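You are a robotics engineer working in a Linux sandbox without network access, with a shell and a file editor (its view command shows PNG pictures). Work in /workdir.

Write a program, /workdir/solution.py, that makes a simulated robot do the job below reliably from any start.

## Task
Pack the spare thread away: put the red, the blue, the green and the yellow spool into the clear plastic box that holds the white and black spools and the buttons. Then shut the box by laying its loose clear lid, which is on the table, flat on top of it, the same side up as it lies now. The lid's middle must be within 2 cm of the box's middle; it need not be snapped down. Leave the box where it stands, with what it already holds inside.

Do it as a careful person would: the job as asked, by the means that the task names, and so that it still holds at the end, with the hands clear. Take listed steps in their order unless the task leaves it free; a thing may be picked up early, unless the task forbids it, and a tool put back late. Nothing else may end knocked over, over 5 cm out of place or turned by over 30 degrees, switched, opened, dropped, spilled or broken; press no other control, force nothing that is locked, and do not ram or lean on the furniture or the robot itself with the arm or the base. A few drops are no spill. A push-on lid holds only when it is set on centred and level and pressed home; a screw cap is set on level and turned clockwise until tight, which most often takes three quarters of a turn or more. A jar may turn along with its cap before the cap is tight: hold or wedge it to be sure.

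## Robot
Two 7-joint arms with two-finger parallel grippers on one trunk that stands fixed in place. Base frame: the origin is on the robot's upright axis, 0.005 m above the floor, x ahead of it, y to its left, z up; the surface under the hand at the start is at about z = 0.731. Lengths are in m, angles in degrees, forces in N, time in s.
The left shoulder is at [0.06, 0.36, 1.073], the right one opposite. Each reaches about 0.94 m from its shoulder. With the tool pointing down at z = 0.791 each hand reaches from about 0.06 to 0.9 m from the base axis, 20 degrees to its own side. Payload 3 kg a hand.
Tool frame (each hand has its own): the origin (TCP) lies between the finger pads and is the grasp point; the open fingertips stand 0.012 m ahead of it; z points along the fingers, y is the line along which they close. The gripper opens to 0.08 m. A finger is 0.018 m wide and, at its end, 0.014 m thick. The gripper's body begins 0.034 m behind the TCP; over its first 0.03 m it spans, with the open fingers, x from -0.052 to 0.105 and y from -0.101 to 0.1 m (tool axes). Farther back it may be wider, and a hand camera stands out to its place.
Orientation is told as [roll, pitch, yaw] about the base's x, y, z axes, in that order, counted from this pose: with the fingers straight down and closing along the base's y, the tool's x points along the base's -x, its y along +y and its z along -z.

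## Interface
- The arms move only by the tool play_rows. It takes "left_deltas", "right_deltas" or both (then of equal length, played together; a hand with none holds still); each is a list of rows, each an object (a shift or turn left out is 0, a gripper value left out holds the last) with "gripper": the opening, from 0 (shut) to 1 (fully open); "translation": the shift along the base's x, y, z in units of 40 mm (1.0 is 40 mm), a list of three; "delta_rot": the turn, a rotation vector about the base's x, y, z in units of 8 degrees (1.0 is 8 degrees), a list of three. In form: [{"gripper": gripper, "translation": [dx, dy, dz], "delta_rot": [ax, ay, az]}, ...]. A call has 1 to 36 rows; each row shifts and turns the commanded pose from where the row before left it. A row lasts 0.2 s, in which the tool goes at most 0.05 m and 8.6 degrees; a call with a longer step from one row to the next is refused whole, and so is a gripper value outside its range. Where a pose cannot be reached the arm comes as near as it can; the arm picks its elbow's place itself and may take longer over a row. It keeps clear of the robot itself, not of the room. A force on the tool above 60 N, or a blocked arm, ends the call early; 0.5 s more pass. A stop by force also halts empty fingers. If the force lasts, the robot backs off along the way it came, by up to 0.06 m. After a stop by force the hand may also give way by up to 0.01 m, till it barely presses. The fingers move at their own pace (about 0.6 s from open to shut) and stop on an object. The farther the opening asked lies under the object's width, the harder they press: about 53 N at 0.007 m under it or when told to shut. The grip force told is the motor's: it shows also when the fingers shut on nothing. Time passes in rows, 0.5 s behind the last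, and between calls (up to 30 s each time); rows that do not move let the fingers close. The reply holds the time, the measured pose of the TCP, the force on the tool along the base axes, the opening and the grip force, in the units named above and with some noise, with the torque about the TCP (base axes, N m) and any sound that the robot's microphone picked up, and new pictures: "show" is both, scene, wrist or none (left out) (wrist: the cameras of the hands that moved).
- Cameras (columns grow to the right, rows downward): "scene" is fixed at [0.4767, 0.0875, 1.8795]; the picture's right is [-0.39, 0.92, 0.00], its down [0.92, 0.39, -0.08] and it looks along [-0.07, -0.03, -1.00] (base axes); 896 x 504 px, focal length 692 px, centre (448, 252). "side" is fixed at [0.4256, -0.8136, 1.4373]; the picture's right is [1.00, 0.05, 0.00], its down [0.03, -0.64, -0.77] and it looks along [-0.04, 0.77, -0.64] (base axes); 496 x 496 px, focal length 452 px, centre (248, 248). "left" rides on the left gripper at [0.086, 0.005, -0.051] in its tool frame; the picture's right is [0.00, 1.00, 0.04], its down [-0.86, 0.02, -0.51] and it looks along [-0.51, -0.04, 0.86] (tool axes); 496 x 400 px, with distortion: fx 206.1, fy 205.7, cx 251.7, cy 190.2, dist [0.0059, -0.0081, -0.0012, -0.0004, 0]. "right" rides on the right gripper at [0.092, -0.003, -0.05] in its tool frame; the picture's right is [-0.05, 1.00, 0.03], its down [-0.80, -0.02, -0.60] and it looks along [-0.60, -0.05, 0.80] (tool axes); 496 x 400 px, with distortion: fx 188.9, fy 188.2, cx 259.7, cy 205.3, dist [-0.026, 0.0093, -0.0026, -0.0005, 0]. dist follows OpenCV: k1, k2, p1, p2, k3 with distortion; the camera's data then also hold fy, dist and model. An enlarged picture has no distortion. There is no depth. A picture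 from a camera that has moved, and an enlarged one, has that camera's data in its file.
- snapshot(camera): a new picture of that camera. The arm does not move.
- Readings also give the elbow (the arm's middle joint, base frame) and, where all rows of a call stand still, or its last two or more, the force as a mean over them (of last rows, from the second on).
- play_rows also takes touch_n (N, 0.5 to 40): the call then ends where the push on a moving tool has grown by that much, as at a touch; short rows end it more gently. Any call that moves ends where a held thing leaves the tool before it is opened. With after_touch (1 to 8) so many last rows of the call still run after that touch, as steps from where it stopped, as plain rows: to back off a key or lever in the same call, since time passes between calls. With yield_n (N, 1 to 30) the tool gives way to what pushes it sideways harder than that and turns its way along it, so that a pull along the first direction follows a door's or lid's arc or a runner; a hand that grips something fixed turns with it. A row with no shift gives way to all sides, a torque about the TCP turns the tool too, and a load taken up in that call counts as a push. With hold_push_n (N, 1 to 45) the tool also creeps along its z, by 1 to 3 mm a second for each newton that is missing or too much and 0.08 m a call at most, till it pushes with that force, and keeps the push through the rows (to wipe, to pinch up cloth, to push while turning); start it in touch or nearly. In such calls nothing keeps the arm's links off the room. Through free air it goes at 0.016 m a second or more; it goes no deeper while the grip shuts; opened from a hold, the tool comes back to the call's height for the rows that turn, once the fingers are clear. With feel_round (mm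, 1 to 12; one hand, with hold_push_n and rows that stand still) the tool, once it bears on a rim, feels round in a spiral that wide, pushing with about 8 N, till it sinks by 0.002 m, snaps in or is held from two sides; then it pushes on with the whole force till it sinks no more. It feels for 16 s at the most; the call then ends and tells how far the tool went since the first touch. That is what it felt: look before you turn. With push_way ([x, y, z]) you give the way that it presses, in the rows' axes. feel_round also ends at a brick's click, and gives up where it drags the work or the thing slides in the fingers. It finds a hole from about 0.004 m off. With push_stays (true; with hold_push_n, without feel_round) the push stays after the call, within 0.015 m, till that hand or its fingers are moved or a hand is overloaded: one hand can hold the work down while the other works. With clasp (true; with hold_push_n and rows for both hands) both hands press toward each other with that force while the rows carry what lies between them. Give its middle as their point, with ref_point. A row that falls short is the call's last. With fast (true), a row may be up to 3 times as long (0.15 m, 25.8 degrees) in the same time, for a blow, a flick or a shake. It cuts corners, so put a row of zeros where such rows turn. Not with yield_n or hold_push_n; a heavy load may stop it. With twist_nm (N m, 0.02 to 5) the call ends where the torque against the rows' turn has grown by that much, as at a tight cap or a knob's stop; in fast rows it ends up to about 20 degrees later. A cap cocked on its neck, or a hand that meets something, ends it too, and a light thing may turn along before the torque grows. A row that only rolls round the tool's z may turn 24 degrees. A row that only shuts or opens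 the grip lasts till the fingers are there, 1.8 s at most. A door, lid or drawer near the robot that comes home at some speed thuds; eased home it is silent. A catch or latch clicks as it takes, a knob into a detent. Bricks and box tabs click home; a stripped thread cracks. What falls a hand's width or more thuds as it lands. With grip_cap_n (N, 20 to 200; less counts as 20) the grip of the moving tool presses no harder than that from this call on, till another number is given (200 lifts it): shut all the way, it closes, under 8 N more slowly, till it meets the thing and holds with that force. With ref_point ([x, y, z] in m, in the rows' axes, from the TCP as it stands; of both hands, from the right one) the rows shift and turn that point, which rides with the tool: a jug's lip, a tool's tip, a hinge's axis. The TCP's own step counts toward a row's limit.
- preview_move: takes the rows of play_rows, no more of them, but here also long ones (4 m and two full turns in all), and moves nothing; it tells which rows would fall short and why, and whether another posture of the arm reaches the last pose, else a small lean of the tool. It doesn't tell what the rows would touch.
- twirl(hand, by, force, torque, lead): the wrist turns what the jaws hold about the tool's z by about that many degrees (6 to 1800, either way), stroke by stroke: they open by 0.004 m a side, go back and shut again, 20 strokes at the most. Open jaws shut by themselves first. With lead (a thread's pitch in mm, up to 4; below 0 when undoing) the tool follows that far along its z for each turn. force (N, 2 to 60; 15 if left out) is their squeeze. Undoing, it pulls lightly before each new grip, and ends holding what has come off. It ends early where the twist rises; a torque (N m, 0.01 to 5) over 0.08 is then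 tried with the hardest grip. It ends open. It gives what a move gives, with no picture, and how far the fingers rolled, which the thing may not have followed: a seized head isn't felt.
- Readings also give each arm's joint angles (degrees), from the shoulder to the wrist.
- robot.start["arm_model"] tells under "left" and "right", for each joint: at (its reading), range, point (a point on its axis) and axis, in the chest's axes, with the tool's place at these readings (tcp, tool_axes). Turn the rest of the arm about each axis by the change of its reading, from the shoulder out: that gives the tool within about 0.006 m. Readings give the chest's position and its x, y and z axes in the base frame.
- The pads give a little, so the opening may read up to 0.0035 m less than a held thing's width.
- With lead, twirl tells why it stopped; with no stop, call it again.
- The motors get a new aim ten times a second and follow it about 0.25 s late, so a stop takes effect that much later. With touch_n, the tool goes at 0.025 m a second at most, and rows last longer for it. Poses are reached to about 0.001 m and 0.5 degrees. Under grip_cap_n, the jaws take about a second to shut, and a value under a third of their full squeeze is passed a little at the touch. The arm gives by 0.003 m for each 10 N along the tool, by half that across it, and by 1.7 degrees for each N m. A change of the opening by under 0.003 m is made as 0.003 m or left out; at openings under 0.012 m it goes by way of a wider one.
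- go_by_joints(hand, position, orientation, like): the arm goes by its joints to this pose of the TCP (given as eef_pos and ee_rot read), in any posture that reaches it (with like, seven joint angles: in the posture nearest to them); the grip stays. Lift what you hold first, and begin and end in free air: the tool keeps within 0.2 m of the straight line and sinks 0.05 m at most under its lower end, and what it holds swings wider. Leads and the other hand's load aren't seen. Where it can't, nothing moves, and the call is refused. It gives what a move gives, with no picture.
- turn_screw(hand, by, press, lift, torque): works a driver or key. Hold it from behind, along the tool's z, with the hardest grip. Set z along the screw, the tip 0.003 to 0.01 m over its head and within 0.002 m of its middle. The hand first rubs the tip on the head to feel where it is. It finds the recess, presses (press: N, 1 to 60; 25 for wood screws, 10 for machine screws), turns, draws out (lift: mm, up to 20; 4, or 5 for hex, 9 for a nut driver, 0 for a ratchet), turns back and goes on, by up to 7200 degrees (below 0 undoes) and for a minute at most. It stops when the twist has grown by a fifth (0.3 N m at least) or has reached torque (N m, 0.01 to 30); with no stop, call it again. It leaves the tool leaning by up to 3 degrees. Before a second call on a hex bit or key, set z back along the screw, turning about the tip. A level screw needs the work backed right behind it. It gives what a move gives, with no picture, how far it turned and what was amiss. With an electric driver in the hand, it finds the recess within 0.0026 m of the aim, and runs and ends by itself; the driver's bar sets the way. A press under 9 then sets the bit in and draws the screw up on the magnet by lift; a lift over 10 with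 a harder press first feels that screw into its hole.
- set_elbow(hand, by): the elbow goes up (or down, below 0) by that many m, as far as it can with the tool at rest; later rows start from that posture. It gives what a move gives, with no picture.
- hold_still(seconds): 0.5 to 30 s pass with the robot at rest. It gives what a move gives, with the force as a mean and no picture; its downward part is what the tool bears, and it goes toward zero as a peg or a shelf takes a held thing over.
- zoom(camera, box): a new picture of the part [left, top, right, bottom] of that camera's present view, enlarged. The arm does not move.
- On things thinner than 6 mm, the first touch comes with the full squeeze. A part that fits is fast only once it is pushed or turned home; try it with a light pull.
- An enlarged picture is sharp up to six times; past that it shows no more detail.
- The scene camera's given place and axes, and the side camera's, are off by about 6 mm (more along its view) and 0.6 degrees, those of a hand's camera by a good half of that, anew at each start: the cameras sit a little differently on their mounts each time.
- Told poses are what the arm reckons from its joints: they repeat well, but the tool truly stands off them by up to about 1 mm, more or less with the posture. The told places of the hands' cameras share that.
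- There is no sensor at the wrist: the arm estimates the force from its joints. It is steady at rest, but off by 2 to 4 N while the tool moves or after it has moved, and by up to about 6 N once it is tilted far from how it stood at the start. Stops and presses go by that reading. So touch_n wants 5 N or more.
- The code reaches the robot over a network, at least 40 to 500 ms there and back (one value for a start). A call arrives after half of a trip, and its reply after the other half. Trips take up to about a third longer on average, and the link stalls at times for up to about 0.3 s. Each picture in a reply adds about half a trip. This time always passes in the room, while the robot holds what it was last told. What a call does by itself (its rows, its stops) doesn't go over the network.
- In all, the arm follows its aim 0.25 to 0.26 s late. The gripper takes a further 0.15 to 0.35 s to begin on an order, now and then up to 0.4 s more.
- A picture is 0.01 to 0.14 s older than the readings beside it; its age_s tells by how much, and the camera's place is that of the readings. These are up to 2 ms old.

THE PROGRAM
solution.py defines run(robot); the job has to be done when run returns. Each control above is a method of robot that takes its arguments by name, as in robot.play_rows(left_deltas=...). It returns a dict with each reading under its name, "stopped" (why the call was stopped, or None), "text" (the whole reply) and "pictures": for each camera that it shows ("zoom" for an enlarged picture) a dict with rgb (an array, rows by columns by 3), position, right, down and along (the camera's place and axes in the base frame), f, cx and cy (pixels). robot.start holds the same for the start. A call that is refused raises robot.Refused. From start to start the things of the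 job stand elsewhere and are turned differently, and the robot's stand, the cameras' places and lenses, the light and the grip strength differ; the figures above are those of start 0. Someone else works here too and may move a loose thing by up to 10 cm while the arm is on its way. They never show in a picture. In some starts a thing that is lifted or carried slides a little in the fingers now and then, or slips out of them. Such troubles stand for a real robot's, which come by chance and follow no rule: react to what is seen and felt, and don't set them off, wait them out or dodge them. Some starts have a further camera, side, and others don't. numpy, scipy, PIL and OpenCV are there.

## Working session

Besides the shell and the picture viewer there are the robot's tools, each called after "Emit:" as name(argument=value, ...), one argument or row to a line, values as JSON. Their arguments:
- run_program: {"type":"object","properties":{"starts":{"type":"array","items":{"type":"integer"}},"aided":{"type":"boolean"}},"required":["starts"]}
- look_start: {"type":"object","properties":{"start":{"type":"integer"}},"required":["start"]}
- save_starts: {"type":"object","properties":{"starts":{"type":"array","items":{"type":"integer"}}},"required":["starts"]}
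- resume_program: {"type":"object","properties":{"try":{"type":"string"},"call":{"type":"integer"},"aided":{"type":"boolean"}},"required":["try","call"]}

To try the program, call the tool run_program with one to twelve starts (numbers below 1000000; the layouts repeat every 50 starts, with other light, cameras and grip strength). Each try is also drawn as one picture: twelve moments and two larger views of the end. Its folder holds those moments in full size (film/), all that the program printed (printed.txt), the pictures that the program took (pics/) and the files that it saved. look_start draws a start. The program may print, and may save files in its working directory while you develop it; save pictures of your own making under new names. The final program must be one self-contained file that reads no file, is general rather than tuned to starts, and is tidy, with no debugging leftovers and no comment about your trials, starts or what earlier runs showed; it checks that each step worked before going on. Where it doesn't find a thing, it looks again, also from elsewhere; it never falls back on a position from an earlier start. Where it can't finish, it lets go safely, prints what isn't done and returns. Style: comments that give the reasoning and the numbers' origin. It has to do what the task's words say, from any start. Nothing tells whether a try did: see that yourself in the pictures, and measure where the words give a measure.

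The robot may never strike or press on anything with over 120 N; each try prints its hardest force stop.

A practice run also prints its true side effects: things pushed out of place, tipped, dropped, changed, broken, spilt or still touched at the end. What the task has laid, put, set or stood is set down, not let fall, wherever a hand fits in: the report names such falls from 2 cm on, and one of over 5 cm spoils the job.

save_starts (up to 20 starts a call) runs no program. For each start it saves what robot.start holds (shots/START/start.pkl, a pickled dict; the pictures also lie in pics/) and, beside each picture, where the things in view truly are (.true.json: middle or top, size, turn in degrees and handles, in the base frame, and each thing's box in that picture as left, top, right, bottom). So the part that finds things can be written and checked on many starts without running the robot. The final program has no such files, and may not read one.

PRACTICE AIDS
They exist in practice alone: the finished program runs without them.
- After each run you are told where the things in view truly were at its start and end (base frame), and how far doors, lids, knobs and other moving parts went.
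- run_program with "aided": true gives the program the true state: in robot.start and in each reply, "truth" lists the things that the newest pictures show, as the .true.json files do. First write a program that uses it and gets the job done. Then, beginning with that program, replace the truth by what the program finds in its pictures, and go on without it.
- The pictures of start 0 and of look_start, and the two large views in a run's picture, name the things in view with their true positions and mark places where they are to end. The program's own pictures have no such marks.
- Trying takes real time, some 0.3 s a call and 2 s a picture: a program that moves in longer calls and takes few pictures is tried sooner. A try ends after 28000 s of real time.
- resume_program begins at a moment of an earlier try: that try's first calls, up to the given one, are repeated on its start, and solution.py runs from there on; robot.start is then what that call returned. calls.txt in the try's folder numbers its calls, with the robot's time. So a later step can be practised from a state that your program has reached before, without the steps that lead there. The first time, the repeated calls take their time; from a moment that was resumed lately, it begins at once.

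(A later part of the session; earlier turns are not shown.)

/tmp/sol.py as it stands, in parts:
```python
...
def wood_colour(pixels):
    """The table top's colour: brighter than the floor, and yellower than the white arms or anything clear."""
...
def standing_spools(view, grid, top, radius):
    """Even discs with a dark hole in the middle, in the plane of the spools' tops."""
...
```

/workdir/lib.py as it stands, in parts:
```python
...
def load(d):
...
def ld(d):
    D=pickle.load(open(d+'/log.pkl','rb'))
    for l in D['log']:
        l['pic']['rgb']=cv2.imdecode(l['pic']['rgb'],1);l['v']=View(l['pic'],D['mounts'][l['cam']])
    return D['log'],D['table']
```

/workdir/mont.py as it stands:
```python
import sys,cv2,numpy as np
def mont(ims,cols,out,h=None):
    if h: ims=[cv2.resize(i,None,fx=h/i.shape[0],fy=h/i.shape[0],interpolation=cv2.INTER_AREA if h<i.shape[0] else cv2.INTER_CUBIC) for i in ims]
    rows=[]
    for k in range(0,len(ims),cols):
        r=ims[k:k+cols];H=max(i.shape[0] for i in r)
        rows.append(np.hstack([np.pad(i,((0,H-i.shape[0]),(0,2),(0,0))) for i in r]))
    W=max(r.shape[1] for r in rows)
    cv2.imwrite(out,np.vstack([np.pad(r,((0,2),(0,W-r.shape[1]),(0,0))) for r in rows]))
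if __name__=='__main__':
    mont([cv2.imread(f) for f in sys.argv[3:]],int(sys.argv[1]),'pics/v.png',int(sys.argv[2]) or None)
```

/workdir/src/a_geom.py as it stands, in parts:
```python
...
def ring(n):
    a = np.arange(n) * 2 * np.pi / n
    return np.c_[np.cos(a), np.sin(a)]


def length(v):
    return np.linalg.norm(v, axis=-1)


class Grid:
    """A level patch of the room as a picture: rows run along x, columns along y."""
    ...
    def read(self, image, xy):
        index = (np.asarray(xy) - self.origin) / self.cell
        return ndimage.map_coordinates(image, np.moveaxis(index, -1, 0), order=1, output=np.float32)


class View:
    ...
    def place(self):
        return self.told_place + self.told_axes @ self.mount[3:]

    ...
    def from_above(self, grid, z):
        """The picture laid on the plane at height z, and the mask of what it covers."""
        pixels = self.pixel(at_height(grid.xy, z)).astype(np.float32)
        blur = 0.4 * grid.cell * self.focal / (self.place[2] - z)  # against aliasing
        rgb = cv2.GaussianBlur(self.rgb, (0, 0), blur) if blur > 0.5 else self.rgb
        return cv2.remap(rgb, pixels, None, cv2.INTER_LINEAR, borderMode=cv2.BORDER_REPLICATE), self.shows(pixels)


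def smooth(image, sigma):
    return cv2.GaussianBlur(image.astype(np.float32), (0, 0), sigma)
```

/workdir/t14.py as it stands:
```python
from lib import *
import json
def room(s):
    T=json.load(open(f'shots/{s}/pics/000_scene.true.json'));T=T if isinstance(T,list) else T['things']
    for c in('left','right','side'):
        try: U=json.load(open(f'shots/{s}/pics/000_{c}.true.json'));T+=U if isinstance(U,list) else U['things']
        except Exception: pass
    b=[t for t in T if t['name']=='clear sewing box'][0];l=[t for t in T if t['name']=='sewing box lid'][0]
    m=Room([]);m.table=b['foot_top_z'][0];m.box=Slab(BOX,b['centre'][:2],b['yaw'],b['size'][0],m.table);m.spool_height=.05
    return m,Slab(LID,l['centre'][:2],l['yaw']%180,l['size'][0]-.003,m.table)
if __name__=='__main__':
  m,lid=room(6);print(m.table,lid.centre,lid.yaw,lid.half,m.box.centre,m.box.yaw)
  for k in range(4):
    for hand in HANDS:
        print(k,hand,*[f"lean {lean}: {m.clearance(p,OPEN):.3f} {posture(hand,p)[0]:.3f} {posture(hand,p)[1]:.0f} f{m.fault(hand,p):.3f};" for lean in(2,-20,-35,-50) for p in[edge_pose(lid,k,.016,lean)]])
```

```bash
cd /workdir && cat dev.py hook_lid.py sm.py showlog.py ed.py lib.py; ls runs | tail -20; cat runs/016_start22/log.txt | head -150
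```

```text
# ======================= development only
import pickle as _pk, time as _tm, traceback as _tb, sys as _sys
_run=run
_LOG=[];_T={}
def _r(v,n=3): return np.round(np.asarray(v,float),n).tolist()
class _Spy:
    def __init__(s,r):
        s.r=r;s.start=r.start;s.Refused=r.Refused;s.out=open('log.txt','w');s.clock=0;s.n=0;s.truth=r.start.get('truth',[]);s.last={}
    def p(s,*a): print(f'{s.n}|{s.clock}',*a,file=s.out,flush=True)
    def __getattr__(s,name):
        def f(**k):
            s.n+=1
            rep=getattr(s.r,name)(**k);s.clock=rep.get('clock',s.clock)
            if rep.get('stopped'): s.p('STOP',name,rep['stopped'][:100])
            for l in rep['text'].split('\n'):
                if 'reach' in l or 'sound' in l or 'heard' in l: s.p('TEXT',l[:200])
            if name=='zoom':
                fr=_sys._getframe(2);tag=fr.f_code.co_name
                while tag in('overhead_views','lookouts','<listcomp>','box_views'): fr=fr.f_back;tag=fr.f_code.co_name
                s.truth=rep.get('truth',[])
                pic=dict(rep['pictures']['zoom']);pic['rgb']=cv2.imencode('.png',pic['rgb'])[1]
                _LOG.append(dict(cam=k['camera'],tag=tag,pic=pic,truth=s.truth,n=s.n))
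            return rep
        return f
def run(robot):
    spy=_Spy(robot);G=globals();J={}
    def tru(n): return [t for t in spy.truth if t['name']==n]
    def serr(s):
        if s is None: return None
        t=tru('clear sewing box' if s.shape is BOX else 'sewing box lid')
        if not t: return _r([*s.centre,s.yaw,s.size],4)
        t=t[0];return 'err',_r(np.r_[(s.centre-t['centre'][:2])*1000,(s.yaw-t['yaw']+90)%180-90,(s.size-t['size'][0])*1000],1)
    def sp(S):
        T=np.array([t['centre'][:2] for t in tru('thread spool')]).reshape(-1,2)
        return ' '.join(f"{(s.colour or '-')[0]}{'' if s.axis is None else 'L%d'%s.axis}({s.xy[0]:.3f},{s.xy[1]:.3f})"+(f"e{length(T-s.xy).min()*1000:.0f}" if len(T) else '') for s in S)
    def wrap(o,n,fn):
        f=G[n] if o is None else getattr(o,n)
        def g(*a,**k):
            r=f(*a,**k);spy.p(f'[{len(_LOG)-1}]',n,*fn(r,*a));return r
        if o is None: G[n]=g
        else: setattr(o,n,g)
    def hs(a,h): return h[0],_r(a.pose(h).place,4),a.state[h+'_force'],a.gap(h)
    wrap(Job,'__init__',lambda r,j,_:[J.update(j=j)])
    wrap(None,'rough_table_height',lambda r,*a:[_r(r)])
    wrap(None,'calibrate',lambda r,*a:[_r(r[0],4),r[1]])
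    wrap(Job,'find_lid',lambda r,*a:[serr(r)])
    wrap(Job,'inspect_box',lambda r,j,g:[r,serr(j.room.box),sp(j.room.inside),_r(j.room.spool_height or 0,4),[t['size'][2] for t in tru('thread spool')][:1],len(j.room.litter),[t['foot_top_z'] for t in tru('clear sewing box')]])
    wrap(Job,'note_spools',lambda r,*a:[sp(r)])
    wrap(Room,'best_grip',lambda r,m,s:[sp([s]),r[0],_r(r[1].place),round(yaw_of(r[1])),_r(r[1].axes[2,2],2),'clear',_r(m.clearance(r[1],r[2]+.022,[o for o in m.outside if o.colour!=s.colour])),_r(posture(r[0],r[1]),2)])
    def spotinfo(r,m,h,g,rad,op):
        P=finger_points(op);xy=(P@r.axes.T+r.place)[:,:2]
        return [_r(r.place),round(yaw_of(r)),'own,wall,fing,litter',_r([min([m.from_spool(s,r.place[:2]) for s in m.inside])-rad,-m.box.distance(xy).max(),min([m.from_spool(s,xy[P[:,2]>-.01]).min() for s in m.inside]),length(m.litter-r.place[:2]).min(initial=1)-rad])]
    wrap(Room,'best_spot',spotinfo)
    wrap(Room,'best_push',lambda r,m,l:[_r(m.clasp_fault(l)),r and (r[0],_r(r[1].place),_r(r[2].place-r[1].place),_r(r[1].axes[2,2],2),_r(m.fault(r[0],r[1])))])
    wrap(Room,'lid_path',lambda r,m,l:[_r(l.centre),_r(r[4].centre),_r(r[-1].centre),round(r[-1].yaw-l.yaw),_r(max(strain(h,p) for at in r for h,p in clasp_poses(at,0).items())),'fault',_r(m.clasp_fault(l))])
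    wrap(Arms,'feel',lambda r,a,h,g:[h[0],_r((a.pose(h).place-g.place)*1000,1),a.state[h+'_force'],a.gap(h)])
    wrap(Job,'box_in_place',lambda r,*a:[r])
    wrap(Job,'squeeze',lambda r,j,l,i:[_r(r,1),*[_r(j.arms.force(h)-i[h],0) for h in HANDS]])
    wrap(None,'lid_around',lambda r,b,*a:[serr(r),r and _r([*(r.centre-b.centre)*1000,r.yaw-b.yaw],1)])
    _bo=best_outlines
    def bo(*a):
        r=list(islice(_bo(*a),5));spy.p('outlines',[round(float(m),2) for m,_ in r[:3]],r and serr(r[0][1]));return iter(r)
    G['best_outlines']=bo
    #HOOK
    t0=_tm.process_time()
    try: _run(spy)
    except Exception: print(_tb.format_exc()[-700:])
    finally:
        spy.p('END cpu',round(_tm.process_time()-t0))
        _pk.dump(dict(log=_LOG,mounts=J['j'].arms.mounts,table=J['j'].room.table),open('log.pkl','wb'))
    def quick(j):
        a,m=j.arms,j.room;a.park(*HANDS);a.look('scene');b=tru('clear sewing box')[0]
        m.table=b['foot_top_z'][0];a.free_air=m.table+.2;m.box=Slab(BOX,b['centre'][:2],b['yaw'],b['size'][0],m.table);m.spool_height=.05
    def lidtruth(j):
        j.arms.park(*HANDS);j.arms.look('scene');t=tru('sewing box lid')[0]
        return Slab(LID,t['centre'][:2],t['yaw']%180,t['size'][0]-.002,j.room.table)
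    Job.survey=quick;Job.pack_spools=lambda j:None;Job.find_lid=lidtruth
    def lidinfo(r,j,l,i):
        a=j.arms;T=spy.r.snapshot(camera='left')['truth'];t=[t for t in T if t['name']=='sewing box lid']
        P=clasp_poses(l,0)
        return [t and (_r((t[0]['centre']-at_height(l.centre,l.foot+.0045))*1000,0),round((t[0]['yaw']-l.yaw+90)%180-90),t[0]['tilt'])]+[(_r((a.pose(h).place-P[h].place)@P[h].axes*1000,1),_r(Rotation.from_matrix(P[h].axes.T@a.pose(h).axes).as_rotvec(degrees=True),1)) for h in HANDS]
    wrap(Job,'squeeze',lidinfo)
import sys,re,glob
for d in sorted(sum([glob.glob(f'/workdir/runs/{a}*') for a in sys.argv[1:]],[])):
    T=open(d+'/log.txt').read().split('\n')
    g=lambda k:[l.split(k,1)[1].strip() for l in T if k in l]
    sq=[float(x.split()[0]) for x in g('] squeeze')]
    cal=g('calibrate')[-1];ag=eval(cal.split(' ',1)[1])
    ib=[max(map(abs,eval(re.search(r'\[.*?\]',x).group())[:2])) for x in g('inspect_box') if x.startswith('True') and 'err' in x]
    sp=[eval(x.split('litter')[1]) for x in g('best_spot')]
    print(d[14:],'cal',sum(ag[:8]),sum(ag[8:]),'box',max(ib,default=-1),''.join(x[0] for x in g('inspect_box')),'inplace',''.join(x[0] for x in g('box_in_place')),
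      'grip',min([float(x.split('clear ')[1].split()[0]) for x in g('best_grip')],default=9),'spot',[min(c) for c in zip(*sp)],'sq',sq and (min(sq[2:],default=0),max(sq)),'push',sum('None' not in x for x in g('best_push')),'lid',[x[x.rfind('['):] for x in g('lid_around')][-1:],'match',min([float(re.search(r'outlines \[([0-9.]*)',T[i-1]).group(1) or 0) for i,l in enumerate(T) if 'inspect_box True' in l or '] find_lid' in l]),*[x[:90] for x in g('TEXT')][:3])
import sys,pickle
from mont import *
L=pickle.load(open(sys.argv[1]+'/log.pkl','rb'))['log']
if len(sys.argv)==2: print(' '.join(f"{i}:{l['cam'][0]}-{l['tag']}" for i,l in enumerate(L)))
else: mont([cv2.imdecode(L[int(i)]['pic']['rgb'],1)[...,::-1] for i in sys.argv[4:]],int(sys.argv[2]),'pics/v.png',int(sys.argv[3]) or None)
def sub(f,a,b,n=1):
    f='/workdir/src/'+f if '/' not in f else f
    s=open(f).read(); assert a in s,(f,a); open(f,'w').write(s.replace(a,b,n))
def between(f,a,b,new):
    f='/workdir/src/'+f if '/' not in f else f
    s=open(f).read();i=s.index(a);j=s.index(b,i) if b else len(s);open(f,'w').write(s[:i]+new+s[j:])
import glob,pickle,time,sys
src=''.join(open(f).read() for f in sorted(glob.glob('/workdir/src/*.py')))
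open('/tmp/sol.py','w').write(src)
exec(compile(src,'/tmp/sol.py','exec'))
from mont import mont
np.set_printoptions(precision=4,suppress=True,linewidth=170)
def load(d):
    L=pickle.load(open(d+'/log.pkl','rb'))
    mounts={c:np.zeros(6) for c in('scene','left','right')}
    for l in L:
        p=l['pic']
        if 'dist' in p:
            K=np.array([[p['f'],0,p['cx']-.5],[0,p['fy'],p['cy']-.5],[0,0,1]]);K2=K.copy();K2[1,1]=p['f']
            p['rgb']=cv2.undistort(p['rgb'],K,np.array(p['dist']),None,K2)
        l['v']=View(p,mounts[l['cam']])
    return L,mounts
def tr(l,n): return [t for t in l['truth'] if t['name']==n]
def loadcal(d):
    L,m=load(d)
    z,q=rough_table_height(L[0]['v'],L[6]['v'],[.48,.3])
    pairs=[(l['v'],s['v'],[.48,.3 if l['cam']=='left' else -.33]) for l in L if l['tag']=='survey' for s in (L[2:4] if l['cam']=='left' else L[1:3])]
    z,n=calibrate(pairs,m,z)
    return L,z
def err(s,t): return np.r_[(s.centre-t['centre'][:2])*1000,(s.yaw-t['yaw']+90)%180-90,(s.size-t['size'][0])*1000].round(1)
def draw(v,slabs):
    im=np.ascontiguousarray(v.rgb[...,::-1].astype(np.uint8))
    for s,c in zip(slabs,((0,0,255),(255,0,0),(0,255,0))):
        for k in range(4):
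            for p in v.pixel(s.side(k,np.linspace(-1,1,9),v.place)[0]):
                if np.abs(p).max()<5000: cv2.circle(im,tuple(np.round(p).astype(int)),1,c,-1)
    return im
def drawsp(v,S,z,h,im=None):
    im=np.ascontiguousarray(v.rgb[...,::-1].astype(np.uint8)) if im is None else im
    for s in S:
        p=v.pixel(at_height(s.xy,z+(h if s.axis is None else h/4)))
        cv2.putText(im,(s.colour or 'n')[0]+('' if s.axis is None else 'L'),(int(p[0])+8,int(p[1])),0,.6,(255,255,0),2);cv2.circle(im,(int(p[0]),int(p[1])),2,(255,255,0),-1)
    return im
def ld(d):
    D=pickle.load(open(d+'/log.pkl','rb'))
    for l in D['log']:
        l['pic']['rgb']=cv2.imdecode(l['pic']['rgb'],1);l['v']=View(l['pic'],D['mounts'][l['cam']])
    return D['log'],D['table']
014_start71
014_start73
014_start8
014_start9
015_start12
015_start13
015_start14
015_start15
015_start16
015_start17
015_start19
015_start20
016_start20
016_start22
016_start24
016_start25
016_start26
016_start27
016_start28
016_start29
0|0 [-1] __init__ None
6|10.9 [1] rough_table_height [0.687, 0.681]
9|16.1 [2] rough_table_height [0.68, 0.561]
40|68.3 [13] calibrate 0.7057 [60, 28, 57, 32, 53, 28, 54, 33, 104, 117, 35, 72, 91, 103, 103, 115]
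41|68.3 outlines [0.99, 0.5, 0.35] [0.529, 0.138, 80.0, 0.208]
47|87.3 outlines [0.96, 0.47, 0.38] [0.5275, 0.1395, 80.0, 0.204]
47|87.3 [16] inspect_box True [0.5279, 0.1395, 80.5331, 0.207] -(0.554,0.097) 0.0465 [] 969 []
49|93.9 [17] note_spools r(0.417,0.158) g(0.424,0.454) b(0.453,0.357) y(0.525,0.312)
50|93.9 [18] note_spools r(0.417,0.158)
50|93.9 [18] best_grip r(0.417,0.158) right [0.417, 0.158, 0.746] 145 -1.0 clear 0.012 [0.55, -89.59]
56|106.2 [19] note_spools r(0.417,0.158)
59|109.7 [20] note_spools r(0.417,0.158)
61|119.3 [20] feel r [0.6, 0.4, -0.8] [0.2, 1.1, 1.4] 0.0451
63|122.2 [20] best_spot [0.498, 0.106, 0.75] 155 own,wall,fing,litter [0.033, 0.02, 0.033, 0.013]
67|127.3 [21] box_in_place True
69|131.7 STOP play_rows stopped in row 7 (right hand): the force on the tool changed by as much as was asked; the commanded 
70|133.4 STOP play_rows stopped in row 5 (right hand): the force on the tool changed by as much as was asked; the commanded 
70|133.4 [21] feel r [0.8, 0.8, 19.9] [0.8, 0.3, 1.2] 0.023
80|150.9 outlines [0.97, 0.44, 0.37] [0.5279, 0.141, 80.5331, 0.204]
80|150.9 [23] inspect_box True [0.5279, 0.1399, 80.5342, 0.2071] r(0.498,0.109) -(0.513,0.147) -(0.554,0.098) 0.0465 [] 1196 []
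80|150.9 [23] best_grip g(0.424,0.454) left [0.424, 0.454, 0.741] -30 -1.0 clear 0.058 [0.31, -44.47]
86|161.9 [24] note_spools g(0.423,0.454)
89|165.3 [25] note_spools g(0.422,0.455)
91|174.9 [25] feel l [-0.6, -0.0, -0.7] [-1.4, 1.6, -0.8] 0.0451
93|177.3 [25] best_spot [0.51, 0.071, 0.745] -100 own,wall,fing,litter [0.016, 0.019, 0.013, 0.015]
97|184.9 [26] box_in_place True
99|192.5 STOP play_rows stopped in row 23 (left hand): the force on the tool changed by as much as was asked; the commanded 
99|192.5 [26] feel l [0.6, 0.1, 2.1] [0.1, 0.2, -0.5] 0.0238
108|204.2 outlines [0.97, 0.45, 0.38] [0.5279, 0.1399, 80.5342, 0.204]
108|204.2 [28] inspect_box True [0.5279, 0.1396, 80.5322, 0.2071] r(0.498,0.109) g(0.510,0.070) -(0.554,0.098) -(0.513,0.146) 0.0465 [] 1494 []
108|204.2 [28] best_grip b(0.453,0.357) left [0.453, 0.357, 0.741] -45 -1.0 clear 0.039 [0.33, -44.6]
114|214.1 [29] note_spools b(0.452,0.358)
117|217.6 [30] note_spools b(0.452,0.358)
119|227.1 [30] feel l [-0.4, 0.0, -1.4] [0.4, -0.2, -0.7] 0.0448
121|230.1 [30] best_spot [0.549, 0.137, 0.745] -45 own,wall,fing,litter [0.014, 0.015, 0.01, 0.009]
125|236.3 [31] box_in_place True
127|244.2 STOP play_rows stopped in row 24 (left hand): the force on the tool changed by as much as was asked; the commanded 
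127|244.2 [31] feel l [-0.3, 0.1, 1.3] [0.7, -0.7, -1.7] 0.0249
136|255.4 outlines [0.97, 0.45, 0.34] [0.5279, 0.1396, 80.5322, 0.204]
136|255.4 [33] inspect_box True [0.528, 0.1395, 80.5325, 0.2073] r(0.498,0.108) g(0.510,0.069) b(0.549,0.136) -(0.554,0.097) -(0.513,0.147) 0.0465 [] 1990 []
136|255.4 [33] best_grip y(0.525,0.312) left [0.525, 0.312, 0.741] -95 -1.0 clear 0.013 [0.4, -89.11]
142|264.9 [34] note_spools y(0.525,0.313)
145|268.4 [35] note_spools y(0.525,0.313)
147|278.0 [35] feel l [0.0, -0.4, -0.7] [-0.5, 0.6, -0.3] 0.0459
149|280.9 [35] best_spot [0.492, 0.184, 0.745] -15 own,wall,fing,litter [0.02, 0.014, 0.008, 0.006]
153|287.8 [36] box_in_place True
155|295.3 STOP play_rows stopped in row 22 (left hand): the force on the tool changed by as much as was asked; the commanded 
155|295.3 [36] feel l [0.1, 0.3, 1.9] [0.4, 2.1, -0.8] 0.0246
164|307.1 outlines [0.93, 0.39, 0.34] [0.528, 0.141, 80.5325, 0.204]
164|307.1 [38] inspect_box True [0.528, 0.1396, 80.5325, 0.2071] y(0.492,0.185) r(0.498,0.109) g(0.510,0.070) -(0.513,0.147) b(0.549,0.136) -(0.554,0.098) 0.0465 [] 2204 []
166|313.4 outlines [0.98, 0.67, 0.58] [0.52, 0.138, 80.0, 0.2116]
172|322.2 outlines [0.98, 0.4, 0.39] [0.403, -0.351, 87.0, 0.2086]
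172|322.2 [41] find_lid [0.4042, -0.3515, 86.1975, 0.2112]
172|322.2 [41] best_push 0.0 None
181|339.5 outlines [0.93, 0.45, 0.34] [0.4062, -0.3515, 86.1975, 0.2112]
181|339.5 [43] lid_around [0.4062, -0.3515, 86.1975, 0.2112] [2.0, 0.0, 0.0]
186|345.2 outlines [0.9, 0.4, 0.33] [0.4042, -0.3515, 86.1975, 0.2112]
186|345.2 [45] lid_around [0.4042, -0.3515, 86.1975, 0.2112] [0.0, 0.0, 0.0]
188|354.6 STOP play_rows stopped in row 29 (left hand): the force on the tool changed by as much as was asked; the commanded 
188|354.6 [45] feel l [0.3, -0.4, 4.9] [-0.9, 1.1, -0.5] 0.0798
191|363.7 STOP play_rows stopped in row 28 (right hand): the force on the tool changed by as much as was asked; the commanded
191|363.7 [45] feel r [0.1, -0.4, 4.6] [1.6, 0.1, 3.6] 0.0801
194|368.7 [45] squeeze 14.4 [-0.0, 14.0, 4.0] [-3.0, -15.0, -1.0]
195|369.7 [45] squeeze 15.2 [1.0, 16.0, 4.0] [-4.0, -14.0, -1.0]
196|370.7 [45] squeeze 19.0 [-2.0, 20.0, 7.0] [-2.0, -18.0, -1.0]
197|371.6 [45] squeeze 21.4 [-2.0, 22.0, 7.0] [-4.0, -21.0, -1.0]
197|371.6 [45] lid_path [0.404, -0.351] [0.489, -0.173] [0.528, 0.14] -6 0.0 fault 0.0
198|375.0 [45] squeeze 21.3 [1.0, 21.0, -1.0] [-2.0, -22.0, -2.0]
199|377.6 [45] squeeze 22.4 [2.0, 22.0, -2.0] [-4.0, -22.0, -1.0]
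200|380.0 [45] squeeze 21.7 [3.0, 21.0, -0.0] [-4.0, -22.0, -2.0]
201|382.2 [45] squeeze 20.4 [1.0, 20.0, -0.0] [-2.0, -21.0, -2.0]
202|384.4 [45] squeeze 18.9 [4.0, 19.0, -0.0] [-3.0, -18.0, -1.0]
203|386.5 [45] squeeze 17.9 [3.0, 17.0, -0.0] [-4.0, -19.0, -1.0]
204|388.8 [45] squeeze 18.9 [4.0, 18.0, -0.0] [-4.0, -19.0, -1.0]
205|390.9 [45] squeeze 17.8 [4.0, 17.0, -0.0] [-4.0, -18.0, -1.0]
206|393.2 [45] squeeze 18.6 [4.0, 18.0, -2.0] [-5.0, -19.0, -2.0]
207|395.4 [45] squeeze 17.9 [5.0, 16.0, -0.0] [-5.0, -18.0, -2.0]
208|397.6 [45] squeeze 16.7 [6.0, 16.0, -0.0] [-5.0, -16.0, -3.0]
209|399.7 [45] squeeze 16.8 [4.0, 16.0, -2.0] [-5.0, -17.0, 0.0]
210|399.7 [46] box_in_place True
221|419.1 outlines [1.0, 0.35, 0.33] [0.528, 0.1396, 80.5325, 0.2116]
221|419.1 [48] lid_around [0.528, 0.1396, 80.5325, 0.2116] [0.0, 0.0, 0.0]
222|424.3 END cpu 32
```

```bash
cd /workdir && python showlog.py runs/016_start22 2 600 15 16 22 23; for d in runs/01[3-6]*; do echo $d $(grep -m1 'inspect_box True' $d/log.txt | grep -o -- '-(' | wc -l) $(grep ' feel ' $d/log.txt | sed 's/.*feel . \[[^,]*, [^,]*, \([^]]*\)\].*/\1/' | tr '\n' ' '); done
```

```text
runs/013_start2 2 -0.5 2.3 -1.5 1.8 -1.3 2.1 -0.7 2.7 4.4 4.8
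runs/013_start23 2 -0.6 2.4 -0.8 2.2 -0.8 2.4 -0.8 2.2 4.8 5.6
runs/013_start3 2 -0.9 2.5 -0.7 2.7 -0.8 2.7 -0.6 2.8 5.0 5.2 5.0
runs/013_start4 2 -0.5 1.2 -0.8 2.1 -1.4 1.6 -0.5 2.2 5.4 5.2
runs/013_start5 2 -1.3 1.8 -1.3 1.8 -1.2 1.8 -1.1 1.7 5.1 5.1
runs/013_start6 2 -1.2 1.8 -1.1 2.1 -0.8 2.5 -1.0 2.3
runs/014_start10 2 -0.9 2.4 -0.9 2.3 -0.7 2.4 -0.9 2.4 4.4 4.6
runs/014_start11 2 -1.4 1.9 -0.8 5.2 -0.7 2.1 -0.6 2.2 4.2 4.1 4.8
runs/014_start56 2 -1.6 2.0 -1.4 2.2 -1.0 1.8 -1.0 2.4 0.3 4.2 4.8 5.0
runs/014_start7 2 -0.9 2.3 -1.1 2.3 -1.2 2.2 -0.8 2.7 5.3 5.0
runs/014_start71 2 -1.1 1.9 -1.1 2.1 -0.8 2.3 -0.8 2.2 3.7 3.9 4.4 4.4
runs/014_start73 2 -0.8 2.1 -0.8 2.2 -1.8 1.3 -1.3 1.9 5.2 5.4
runs/014_start8 2 -0.9 1.8 -1.4 1.6 -1.0 1.9 -1.1 1.7 3.8 6.0 4.7
runs/014_start9 2 -1.1 2.2 -1.2 2.3 -1.3 2.0 -1.4 2.0 5.2 5.0
runs/015_start12 2 -1.1 2.3 -1.3 2.2 -1.1 2.4 -1.0 2.4 4.5 4.6
runs/015_start13 2 -0.9 1.9 -0.8 2.3 -1.3 1.6 -0.8 1.8 5.3 4.9
runs/015_start14 2 -0.7 2.5 -0.7 1.8 -1.5 1.7 -1.5 1.8 5.0 5.2
runs/015_start15 2 -1.0 1.9 -0.8 2.0 -1.7 1.8 -1.7 1.2 5.1 4.7
runs/015_start16 2 -0.4 2.2 -0.9 1.9 -1.2 1.9 -1.2 1.7 5.0 4.5
runs/015_start17 2 -1.0 1.7 -1.0 1.7 -0.9 1.7 -1.3 1.6 4.1 4.9 4.8
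runs/015_start19 2 -0.6 2.3 -1.1 1.9 -1.4 1.5 -1.2 1.8 4.4 4.7
runs/015_start20 2 -0.8 3.6 -1.1 4.2 -0.5 3.9 -0.8 3.7 3.9 4.8 4.6 4.7 4.6 4.7 4.8 4.8 4.6 4.4 4.7 4.5 4.6 4.6 4.5 4.5 4.6 4.5 4.5 4.6 4.6 4.7 4.5 4.7
runs/016_start20 2 -0.9 2.0 -1.3 1.5 -1.1 1.8 -0.9 2.2 4.2 4.9 4.8
runs/016_start22 1 -0.8 19.9 -0.7 2.1 -1.4 1.3 -0.7 1.9 4.9 4.6
runs/016_start24 2 -1.1 1.8 -0.7 2.3 -1.2 1.9 -1.5 1.5 4.8 4.4
runs/016_start25 2 -0.8 1.9 -0.8 1.7 -1.3 1.8 -1.0 1.5 4.4 5.0
runs/016_start26 2 -0.6 2.9 -0.8 2.2 -0.8 2.4 -0.9 2.2 4.7 4.4
runs/016_start27 2 -0.5 2.1 -1.1 1.7 -0.9 1.8 -0.6 2.1 3.7 4.5 4.3
runs/016_start28 2 -1.0 1.8 -0.7 2.1 -1.0 1.8 -0.6 2.1 5.0 5.1
runs/016_start29 2 -1.0 2.2 -1.3 2.0 -0.8 2.5 -1.1 2.2 5.0 5.4
```

View /workdir/pics/v.png

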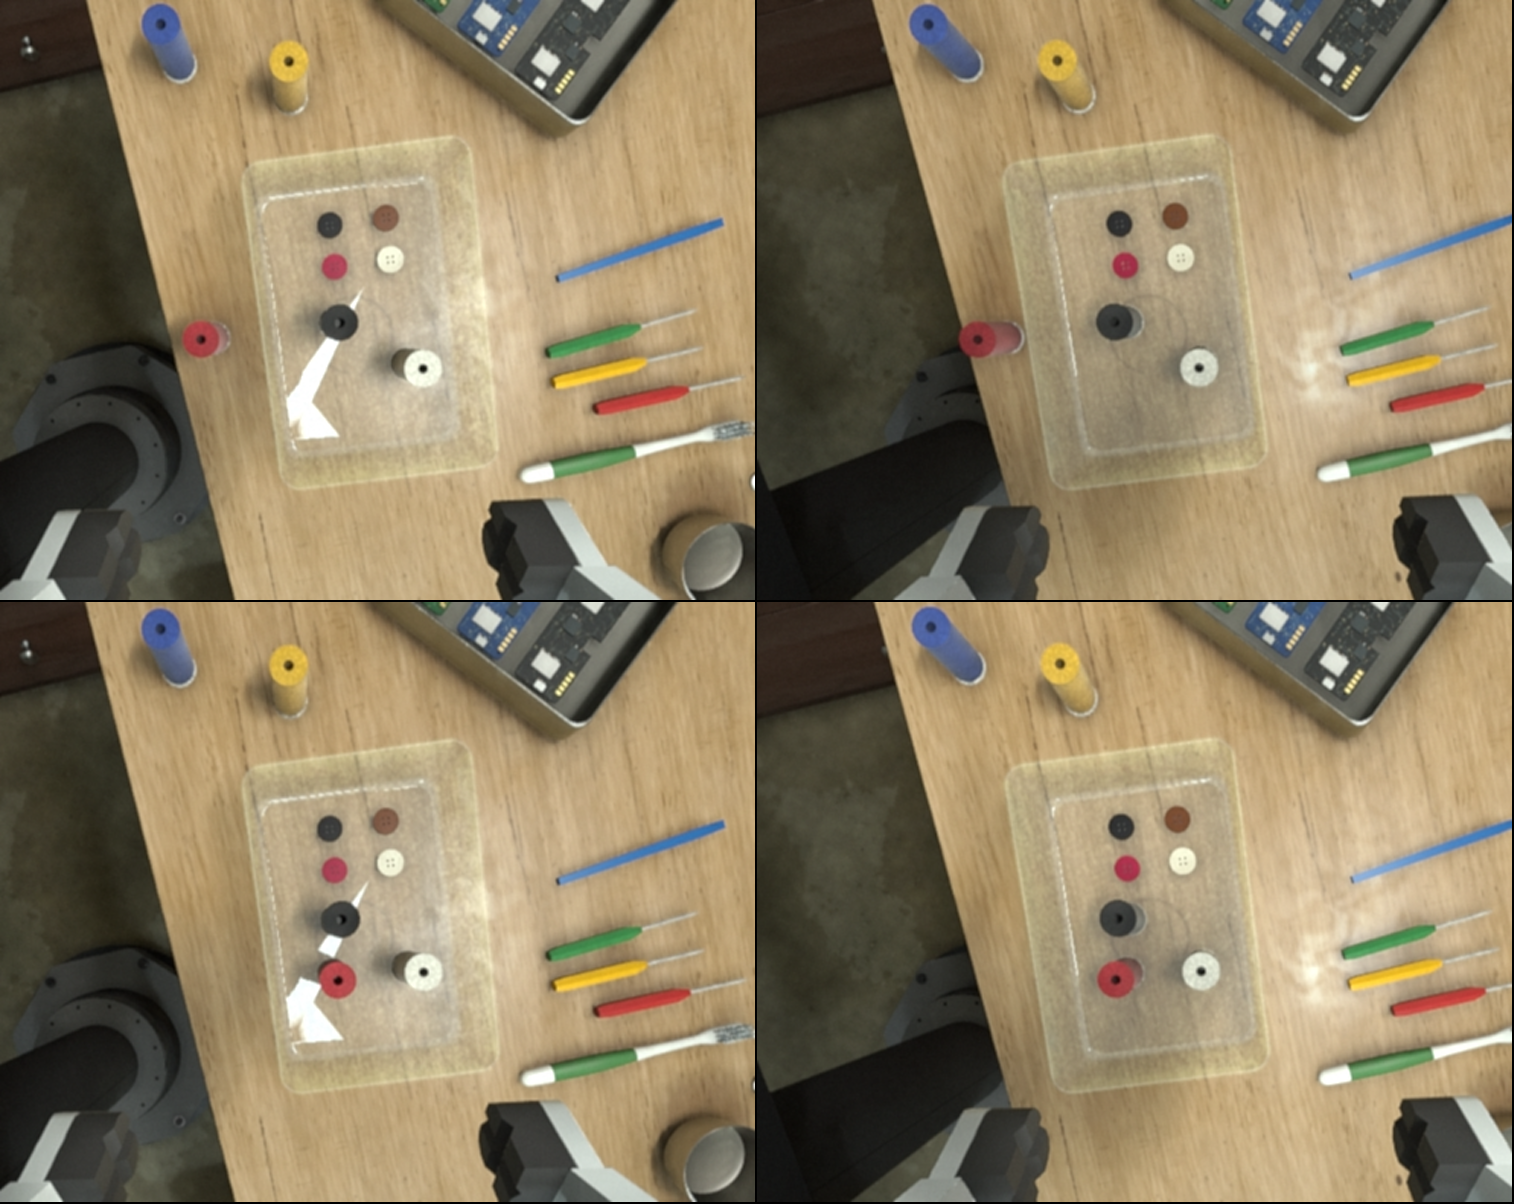

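```bash
cd /workdir && cat ds.py t21.py; cat > t22.py <<'E'
from lib import *
import re
out=[]
for d in sorted(glob.glob('runs/01[3-6]*')):
    L,z=ld(d)
    T=[l for l in open(d+'/log.txt') if 'inspect_box True' in l]
    S=np.array([[float(a),float(b)] for a,b in re.findall(r' -\(([-0-9.]+),([-0-9.]+)\)',T[-1])])
    h=float(re.search(r' (0\.0[45]\d*) \[',T[-1]).group(1))
    V=[l['v'] for l in L if l['tag'] in('inspect_box',)];W=[l['v'] for l in L if l['tag'] in('box_in_place',)]
    out.append((d,z,h,S,V,W))
    r=''
    for s in S:
        for VV in V,W:
            r+=''.join('x' if any(length(q.xy-s)<.006 for q in standing_spools(v,Grid(s,.12,.001),z+.004+h,h/4)) else '.' for v in VV)+' '
        r+='%d | '%V[0].from_above(Grid(s,.008,.001),z+.004+h)[0].mean()
    print(d,r)
for o in out:
    for v in o[4]+o[5]: v.rgb=v.rgb.astype(np.uint8)
pickle.dump(out,open('/tmp/boxviews.pkl','wb'))
E
python t22.py
```

```text
from lib import *
import re
from t14 import room
def cases(pats=('009','010','013','014','015')):
    for d in sorted(sum([glob.glob(f'runs/{p}*') for p in pats],[])):
        L,z=ld(d);m,lid=room(int(d.split('start')[1])%50)
        B=Slab(BOX,m.box.centre,m.box.yaw,m.box.size+.0007,z);lid=lid.moved(lid.centre,foot=z)
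        I=[i for i,l in enumerate(L) if l['tag']=='find_lid' and l['cam']!='scene' and length(l['v'].place[:2]-lid.centre)<.06]
        yield d[5:],L,z,B,[L[15]['v'],L[16]['v']],lid,[L[i]['v'] for i in I[:2]]
from ds import *
def e(s,B): return None if s is None else np.r_[(s.centre-B.centre)*1000,(s.yaw-B.yaw+90)%180-90,(s.size-B.size)*1000].round(1)
def busy(V,S):
    g=Grid(S.centre,.14,.002);ins=S.distance(g.xy)<-.035;P=floor_litter(V,S);return round((S.distance(P)<-.035).sum()/ins.sum(),3),[round(paling(v,g,S.top)[1][ins].mean(),2) for v in V]
E=[];F=[]
for n,L,z,B,V,lid,W in cases():
    g=Grid([.52,0],(.34,.75),.003)
    C=[s for s,d in clear_candidates(L[14]['v'],g,BOX,BOX_LENGTHS[1::2],z)[:3] if d>2e-4];b=clear_thing_near(C[0],V,BOX_LENGTHS);E.append(e(b,B))
    D=[(s,d) for s,d in clear_candidates(L[14]['v'],g,LID,[b.size*LID_TO_BOX],z) if B.distance(s.centre)>.04]
    l=len(W)==2 and clear_thing_near(D[0][0],W,b.size*LID_TO_BOX+np.array([-.003,0,.003]))
    if l:F.append(e(l,lid))
    print(n[9:],np.abs(e(C[0],B)[:3]).max(),E[-1],'| lid',np.abs(e(D[0][0],lid)[:3]).max(),[round(d*1e4) for s,d in D[:2]],l and F[-1],l and busy(W,l))
print(np.mean(E,0),np.std(E,0),np.mean(F,0),np.std(F,0))
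print('tray',busy([L[40]['v'],L[41]['v']],Slab(LID,[.734,.392],90,.2,z)))
runs/013_start2 xxxxxxxxxx x.xx... 49 | xxxxxxxxxx xxxx... 204 | 
runs/013_start23 xxxxxxxxxx xx.x..x 110 | x.x.xxxxx. xxxx... 30 | 
runs/013_start3 xxxxxxxxxx xx.x.x. 152 | xxxxxxxxxx x.xx... 37 | 
runs/013_start4 xxxxxxxxxx xxx.xxx 166 | x.x.x.x.x. xxxx... 40 | 
runs/013_start5 xxxxxxxxxx xxxxxx. 143 | x.x.x.x.x. xxx.... 33 | 
runs/013_start6 xxxxxxxxxx xxxx 159 | x.x.x.x.x. xxxx 37 | 
runs/014_start10 xxxxxxxxxx x.xx.x 176 | x.x.x.x.x. xxxx.. 43 | 
runs/014_start11 xxxxxxxxxx x.xx.x 225 | .x.x.x.x.x xxxx.. 66 | 
runs/014_start56 xxxxxxxxxx xxxxx 140 | x.x.x.x.x. xx.x. 31 | 
runs/014_start7 xxxxxxxxxx x.xx. 42 | xxxxxxxxxx xx.x. 172 | 
runs/014_start71 xxxxxxxxxxxx x.xx. 135 | xxxxxxxxxxxx x.xx. 31 | 
runs/014_start73 xxxxxxxxxx xx.x.. 157 | xxxxxxxxxx xxxx.. 44 | 
runs/014_start8 xxxxxxxxxx xxxx.x 133 | xxxxxxxxxx xxxx.. 33 | 
runs/014_start9 xxxxxxxxxx xxx.x 208 | x.x.x.x.x. xx.x. 51 | 
runs/015_start12 xxxxxxxxxx xxxx.x 155 | xxxxx.xxxx xxxx.. 35 | 
runs/015_start13 .x.xxx.xxx xxxx. 39 | xxxxxxxxxx xxxxx 155 | 
runs/015_start14 xxxxxxxxxx xxx.x 190 | x.xxx.xxxx xxxx. 46 | 
runs/015_start15 xxxxxxxxxx xxxxx 211 | xxx.xxx..x xxxx. 56 | 
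runs/015_start16 xxxxxxxxxx xxx.. 167 | x.x.x.x.x. xxxx. 43 | 
runs/015_start17 xxxxxxxxxx xxx.x 180 | xxxxxxxxxx xxxx. 44 | 
runs/015_start19 xxxxxxxxxx xxxx.x 132 | x.x.x.x.x. xxxx.. 30 | 
runs/015_start20 xxxxxxxxxx xxxx 33 | xxxxxxxxxx .xx. 141 | 
runs/016_start20 xxxxxxxxxx x.xx. 34 | xxxxxxxxxx xxxxx 142 | 
runs/016_start22 ...x.x.xx. .xxx. 83 | xxxxxxxxxx xxxxx 223 | 
runs/016_start24 xxxxxxxxxx xxxxx 188 | x.x.x.x.x. xxxx. 46 | 
runs/016_start25 xxxxxxxxxx xxxx. 205 | x.x.x.x.x. .xx.. 56 | 
runs/016_start26 xxxxxxxxxx x.xx.. 38 | xxxxxxxxxx xxxx.. 164 | 
runs/016_start27 xxxxxxxxxx x.xx. 33 | x.x.xxx.x. xxx.. 139 | 
runs/016_start28 xxxxxxxxxx xxx.x 206 | x.xxxxxxxx xxxx. 52 | 
runs/016_start29 x.xxxxx.xx xxxx.. 45 | xxxxxxxxxx xxxx.. 192 | 
```

```bash
cd /workdir && cat > t23.py <<'E'
from lib import *
out=pickle.load(open('/tmp/boxviews.pkl','rb'))
ims=[]
for d,z,h,S,V,W in out:
    r=''
    for s in S:
        for v in V[:2]:
            v.rgb=v.rgb.astype(np.float32)
            g=Grid(s,.12,.001);rgb,cov=v.from_above(g,z+.004+h);wood=wood_colour(rgb[cov]);rgb=smooth(rgb,.8);radius=h/4
            ims.append(cv2.resize(rgb[90:151,90:151].astype(np.uint8)[...,::-1],None,fx=2,fy=2))
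            logs=np.moveaxis(np.log(rgb+8),-1,0);grey=logs.max(0)
            patch=Grid(s,.4*radius,.0005).xy;shade=g.read(grey,patch);xy=patch[shade<=(shade.min()+np.percentile(shade,80))/2].mean(0)
            hole,face=xy+.12*radius*ring(6),xy+.6*radius*ring(16)
            depth=g.read(grey,face).min()-g.read(grey,hole).max()-.5*np.ptp(g.read(grey,face))
            behind=xy+1.4*radius*ring(24)[ring(24)@(xy-v.place[:2])>=0]
            step=np.max([np.abs(g.read(log,behind)-g.read(log,face).mean()) for log in logs],0)
            r+='d%.2f s%.2f b%.2f | '%(depth,np.median(step),g.read(rgb[...,0],face).max()/wood[0])
    print(d[9:],r)
mont(ims,12,'pics/v.png',None)
E
python t23.py
```

```text
start2 d0.98 s1.16 b0.32 | d0.29 s0.92 b0.36 | d1.07 s0.24 b1.21 | d0.99 s0.50 b1.18 | 
start23 d0.57 s0.20 b1.03 | d1.09 s0.20 b0.95 | d0.94 s1.20 b0.30 | d0.17 s1.08 b0.25 | 
start3 d1.36 s0.34 b1.10 | d0.90 s0.44 b1.18 | d1.07 s1.24 b0.29 | d0.33 s1.10 b0.30 | 
start4 d1.12 s0.40 b1.26 | d0.83 s0.39 b1.26 | d0.87 s1.20 b0.30 | d0.14 s0.99 b0.30 | 
start5 d1.33 s0.35 b1.15 | d0.79 s0.39 b1.18 | d1.05 s1.25 b0.29 | d0.03 s1.02 b0.31 | 
start6 d0.98 s0.48 b1.34 | d1.00 s0.60 b1.39 | d1.14 s1.10 b0.33 | d-0.10 s1.00 b0.33 | 
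start10 d1.26 s0.31 b1.09 | d0.84 s0.35 b1.13 | d1.08 s1.36 b0.27 | d-0.12 s1.12 b0.29 | 
start11 d1.20 s0.36 b1.05 | d1.05 s0.48 b1.11 | d0.10 s1.16 b0.32 | d0.57 s1.09 b0.30 | 
start56 d1.29 s0.35 b1.25 | d1.14 s0.49 b1.30 | d1.25 s1.18 b0.30 | d-0.29 s1.09 b0.30 | 
start7 d0.81 s1.06 b0.34 | d0.40 s0.96 b0.34 | d1.32 s0.38 b1.30 | d0.84 s0.39 b1.35 | 
start71 d1.07 s0.32 b1.02 | d1.02 s0.30 b1.04 | d1.18 s1.31 b0.25 | d0.58 s1.25 b0.26 | 
start73 d0.65 s0.39 b1.21 | d1.13 s0.34 b1.04 | d1.01 s1.07 b0.36 | d0.29 s1.00 b0.27 | 
start8 d1.06 s0.30 b1.07 | d0.94 s0.45 b1.07 | d0.74 s1.29 b0.27 | d0.48 s1.23 b0.25 | 
start9 d1.13 s0.46 b1.33 | d0.75 s0.46 b1.36 | d1.02 s1.16 b0.35 | d0.02 s0.93 b0.36 | 
start12 d0.70 s0.38 b1.13 | d0.84 s0.29 b1.18 | d1.31 s1.37 b0.27 | d0.37 s1.15 b0.28 | 
start13 d0.13 s1.27 b0.29 | d0.35 s1.17 b0.28 | d1.54 s0.19 b1.06 | d1.52 s0.32 b0.95 | 
start14 d0.89 s0.48 b1.30 | d0.81 s0.52 b1.38 | d1.03 s1.24 b0.32 | d0.08 s1.03 b0.34 | 
start15 d1.28 s0.34 b1.13 | d1.09 s0.45 b0.96 | d0.40 s1.14 b0.32 | d0.42 s0.98 b0.32 | 
start16 d0.99 s0.27 b1.01 | d0.80 s0.29 b1.01 | d0.78 s1.34 b0.26 | d-0.08 s1.16 b0.26 | 
start17 d0.74 s0.67 b1.39 | d0.76 s0.63 b1.42 | d0.84 s1.05 b0.35 | d0.41 s0.97 b0.35 | 
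start19 d1.22 s0.33 b1.06 | d1.05 s0.40 b1.06 | d1.07 s1.38 b0.23 | d-0.11 s1.15 b0.22 | 
start20 d0.30 s1.15 b0.30 | d0.25 s1.04 b0.33 | d1.18 s0.39 b1.21 | d0.74 s0.46 b1.20 | 
start20 d0.27 s1.15 b0.30 | d0.25 s1.03 b0.33 | d1.14 s0.40 b1.21 | d0.76 s0.46 b1.21 | 
start22 d0.06 s1.07 b0.35 | d0.03 s0.92 b0.35 | d1.14 s0.28 b1.29 | d0.95 s0.53 b1.16 | 
start24 d1.19 s0.35 b1.20 | d0.76 s0.40 b1.18 | d1.07 s1.31 b0.30 | d-0.11 s1.03 b0.28 | 
start25 d1.13 s0.20 b0.95 | d0.76 s0.32 b0.94 | d1.12 s1.36 b0.26 | d-0.65 s1.24 b0.22 | 
start26 d1.22 s1.26 b0.28 | d0.51 s1.13 b0.28 | d1.44 s0.10 b1.01 | d1.32 s0.34 b1.05 | 
start27 d0.71 s1.26 b0.27 | d0.48 s1.18 b0.27 | d1.22 s0.18 b1.06 | d0.67 s0.13 b1.06 | 
start28 d1.12 s0.47 b1.16 | d0.71 s0.47 b1.30 | d0.70 s1.16 b0.31 | d0.11 s1.00 b0.34 | 
start29 d0.98 s1.25 b0.32 | d0.19 s0.95 b0.30 | d0.96 s0.32 b1.26 | d1.01 s0.46 b1.34 | 
```

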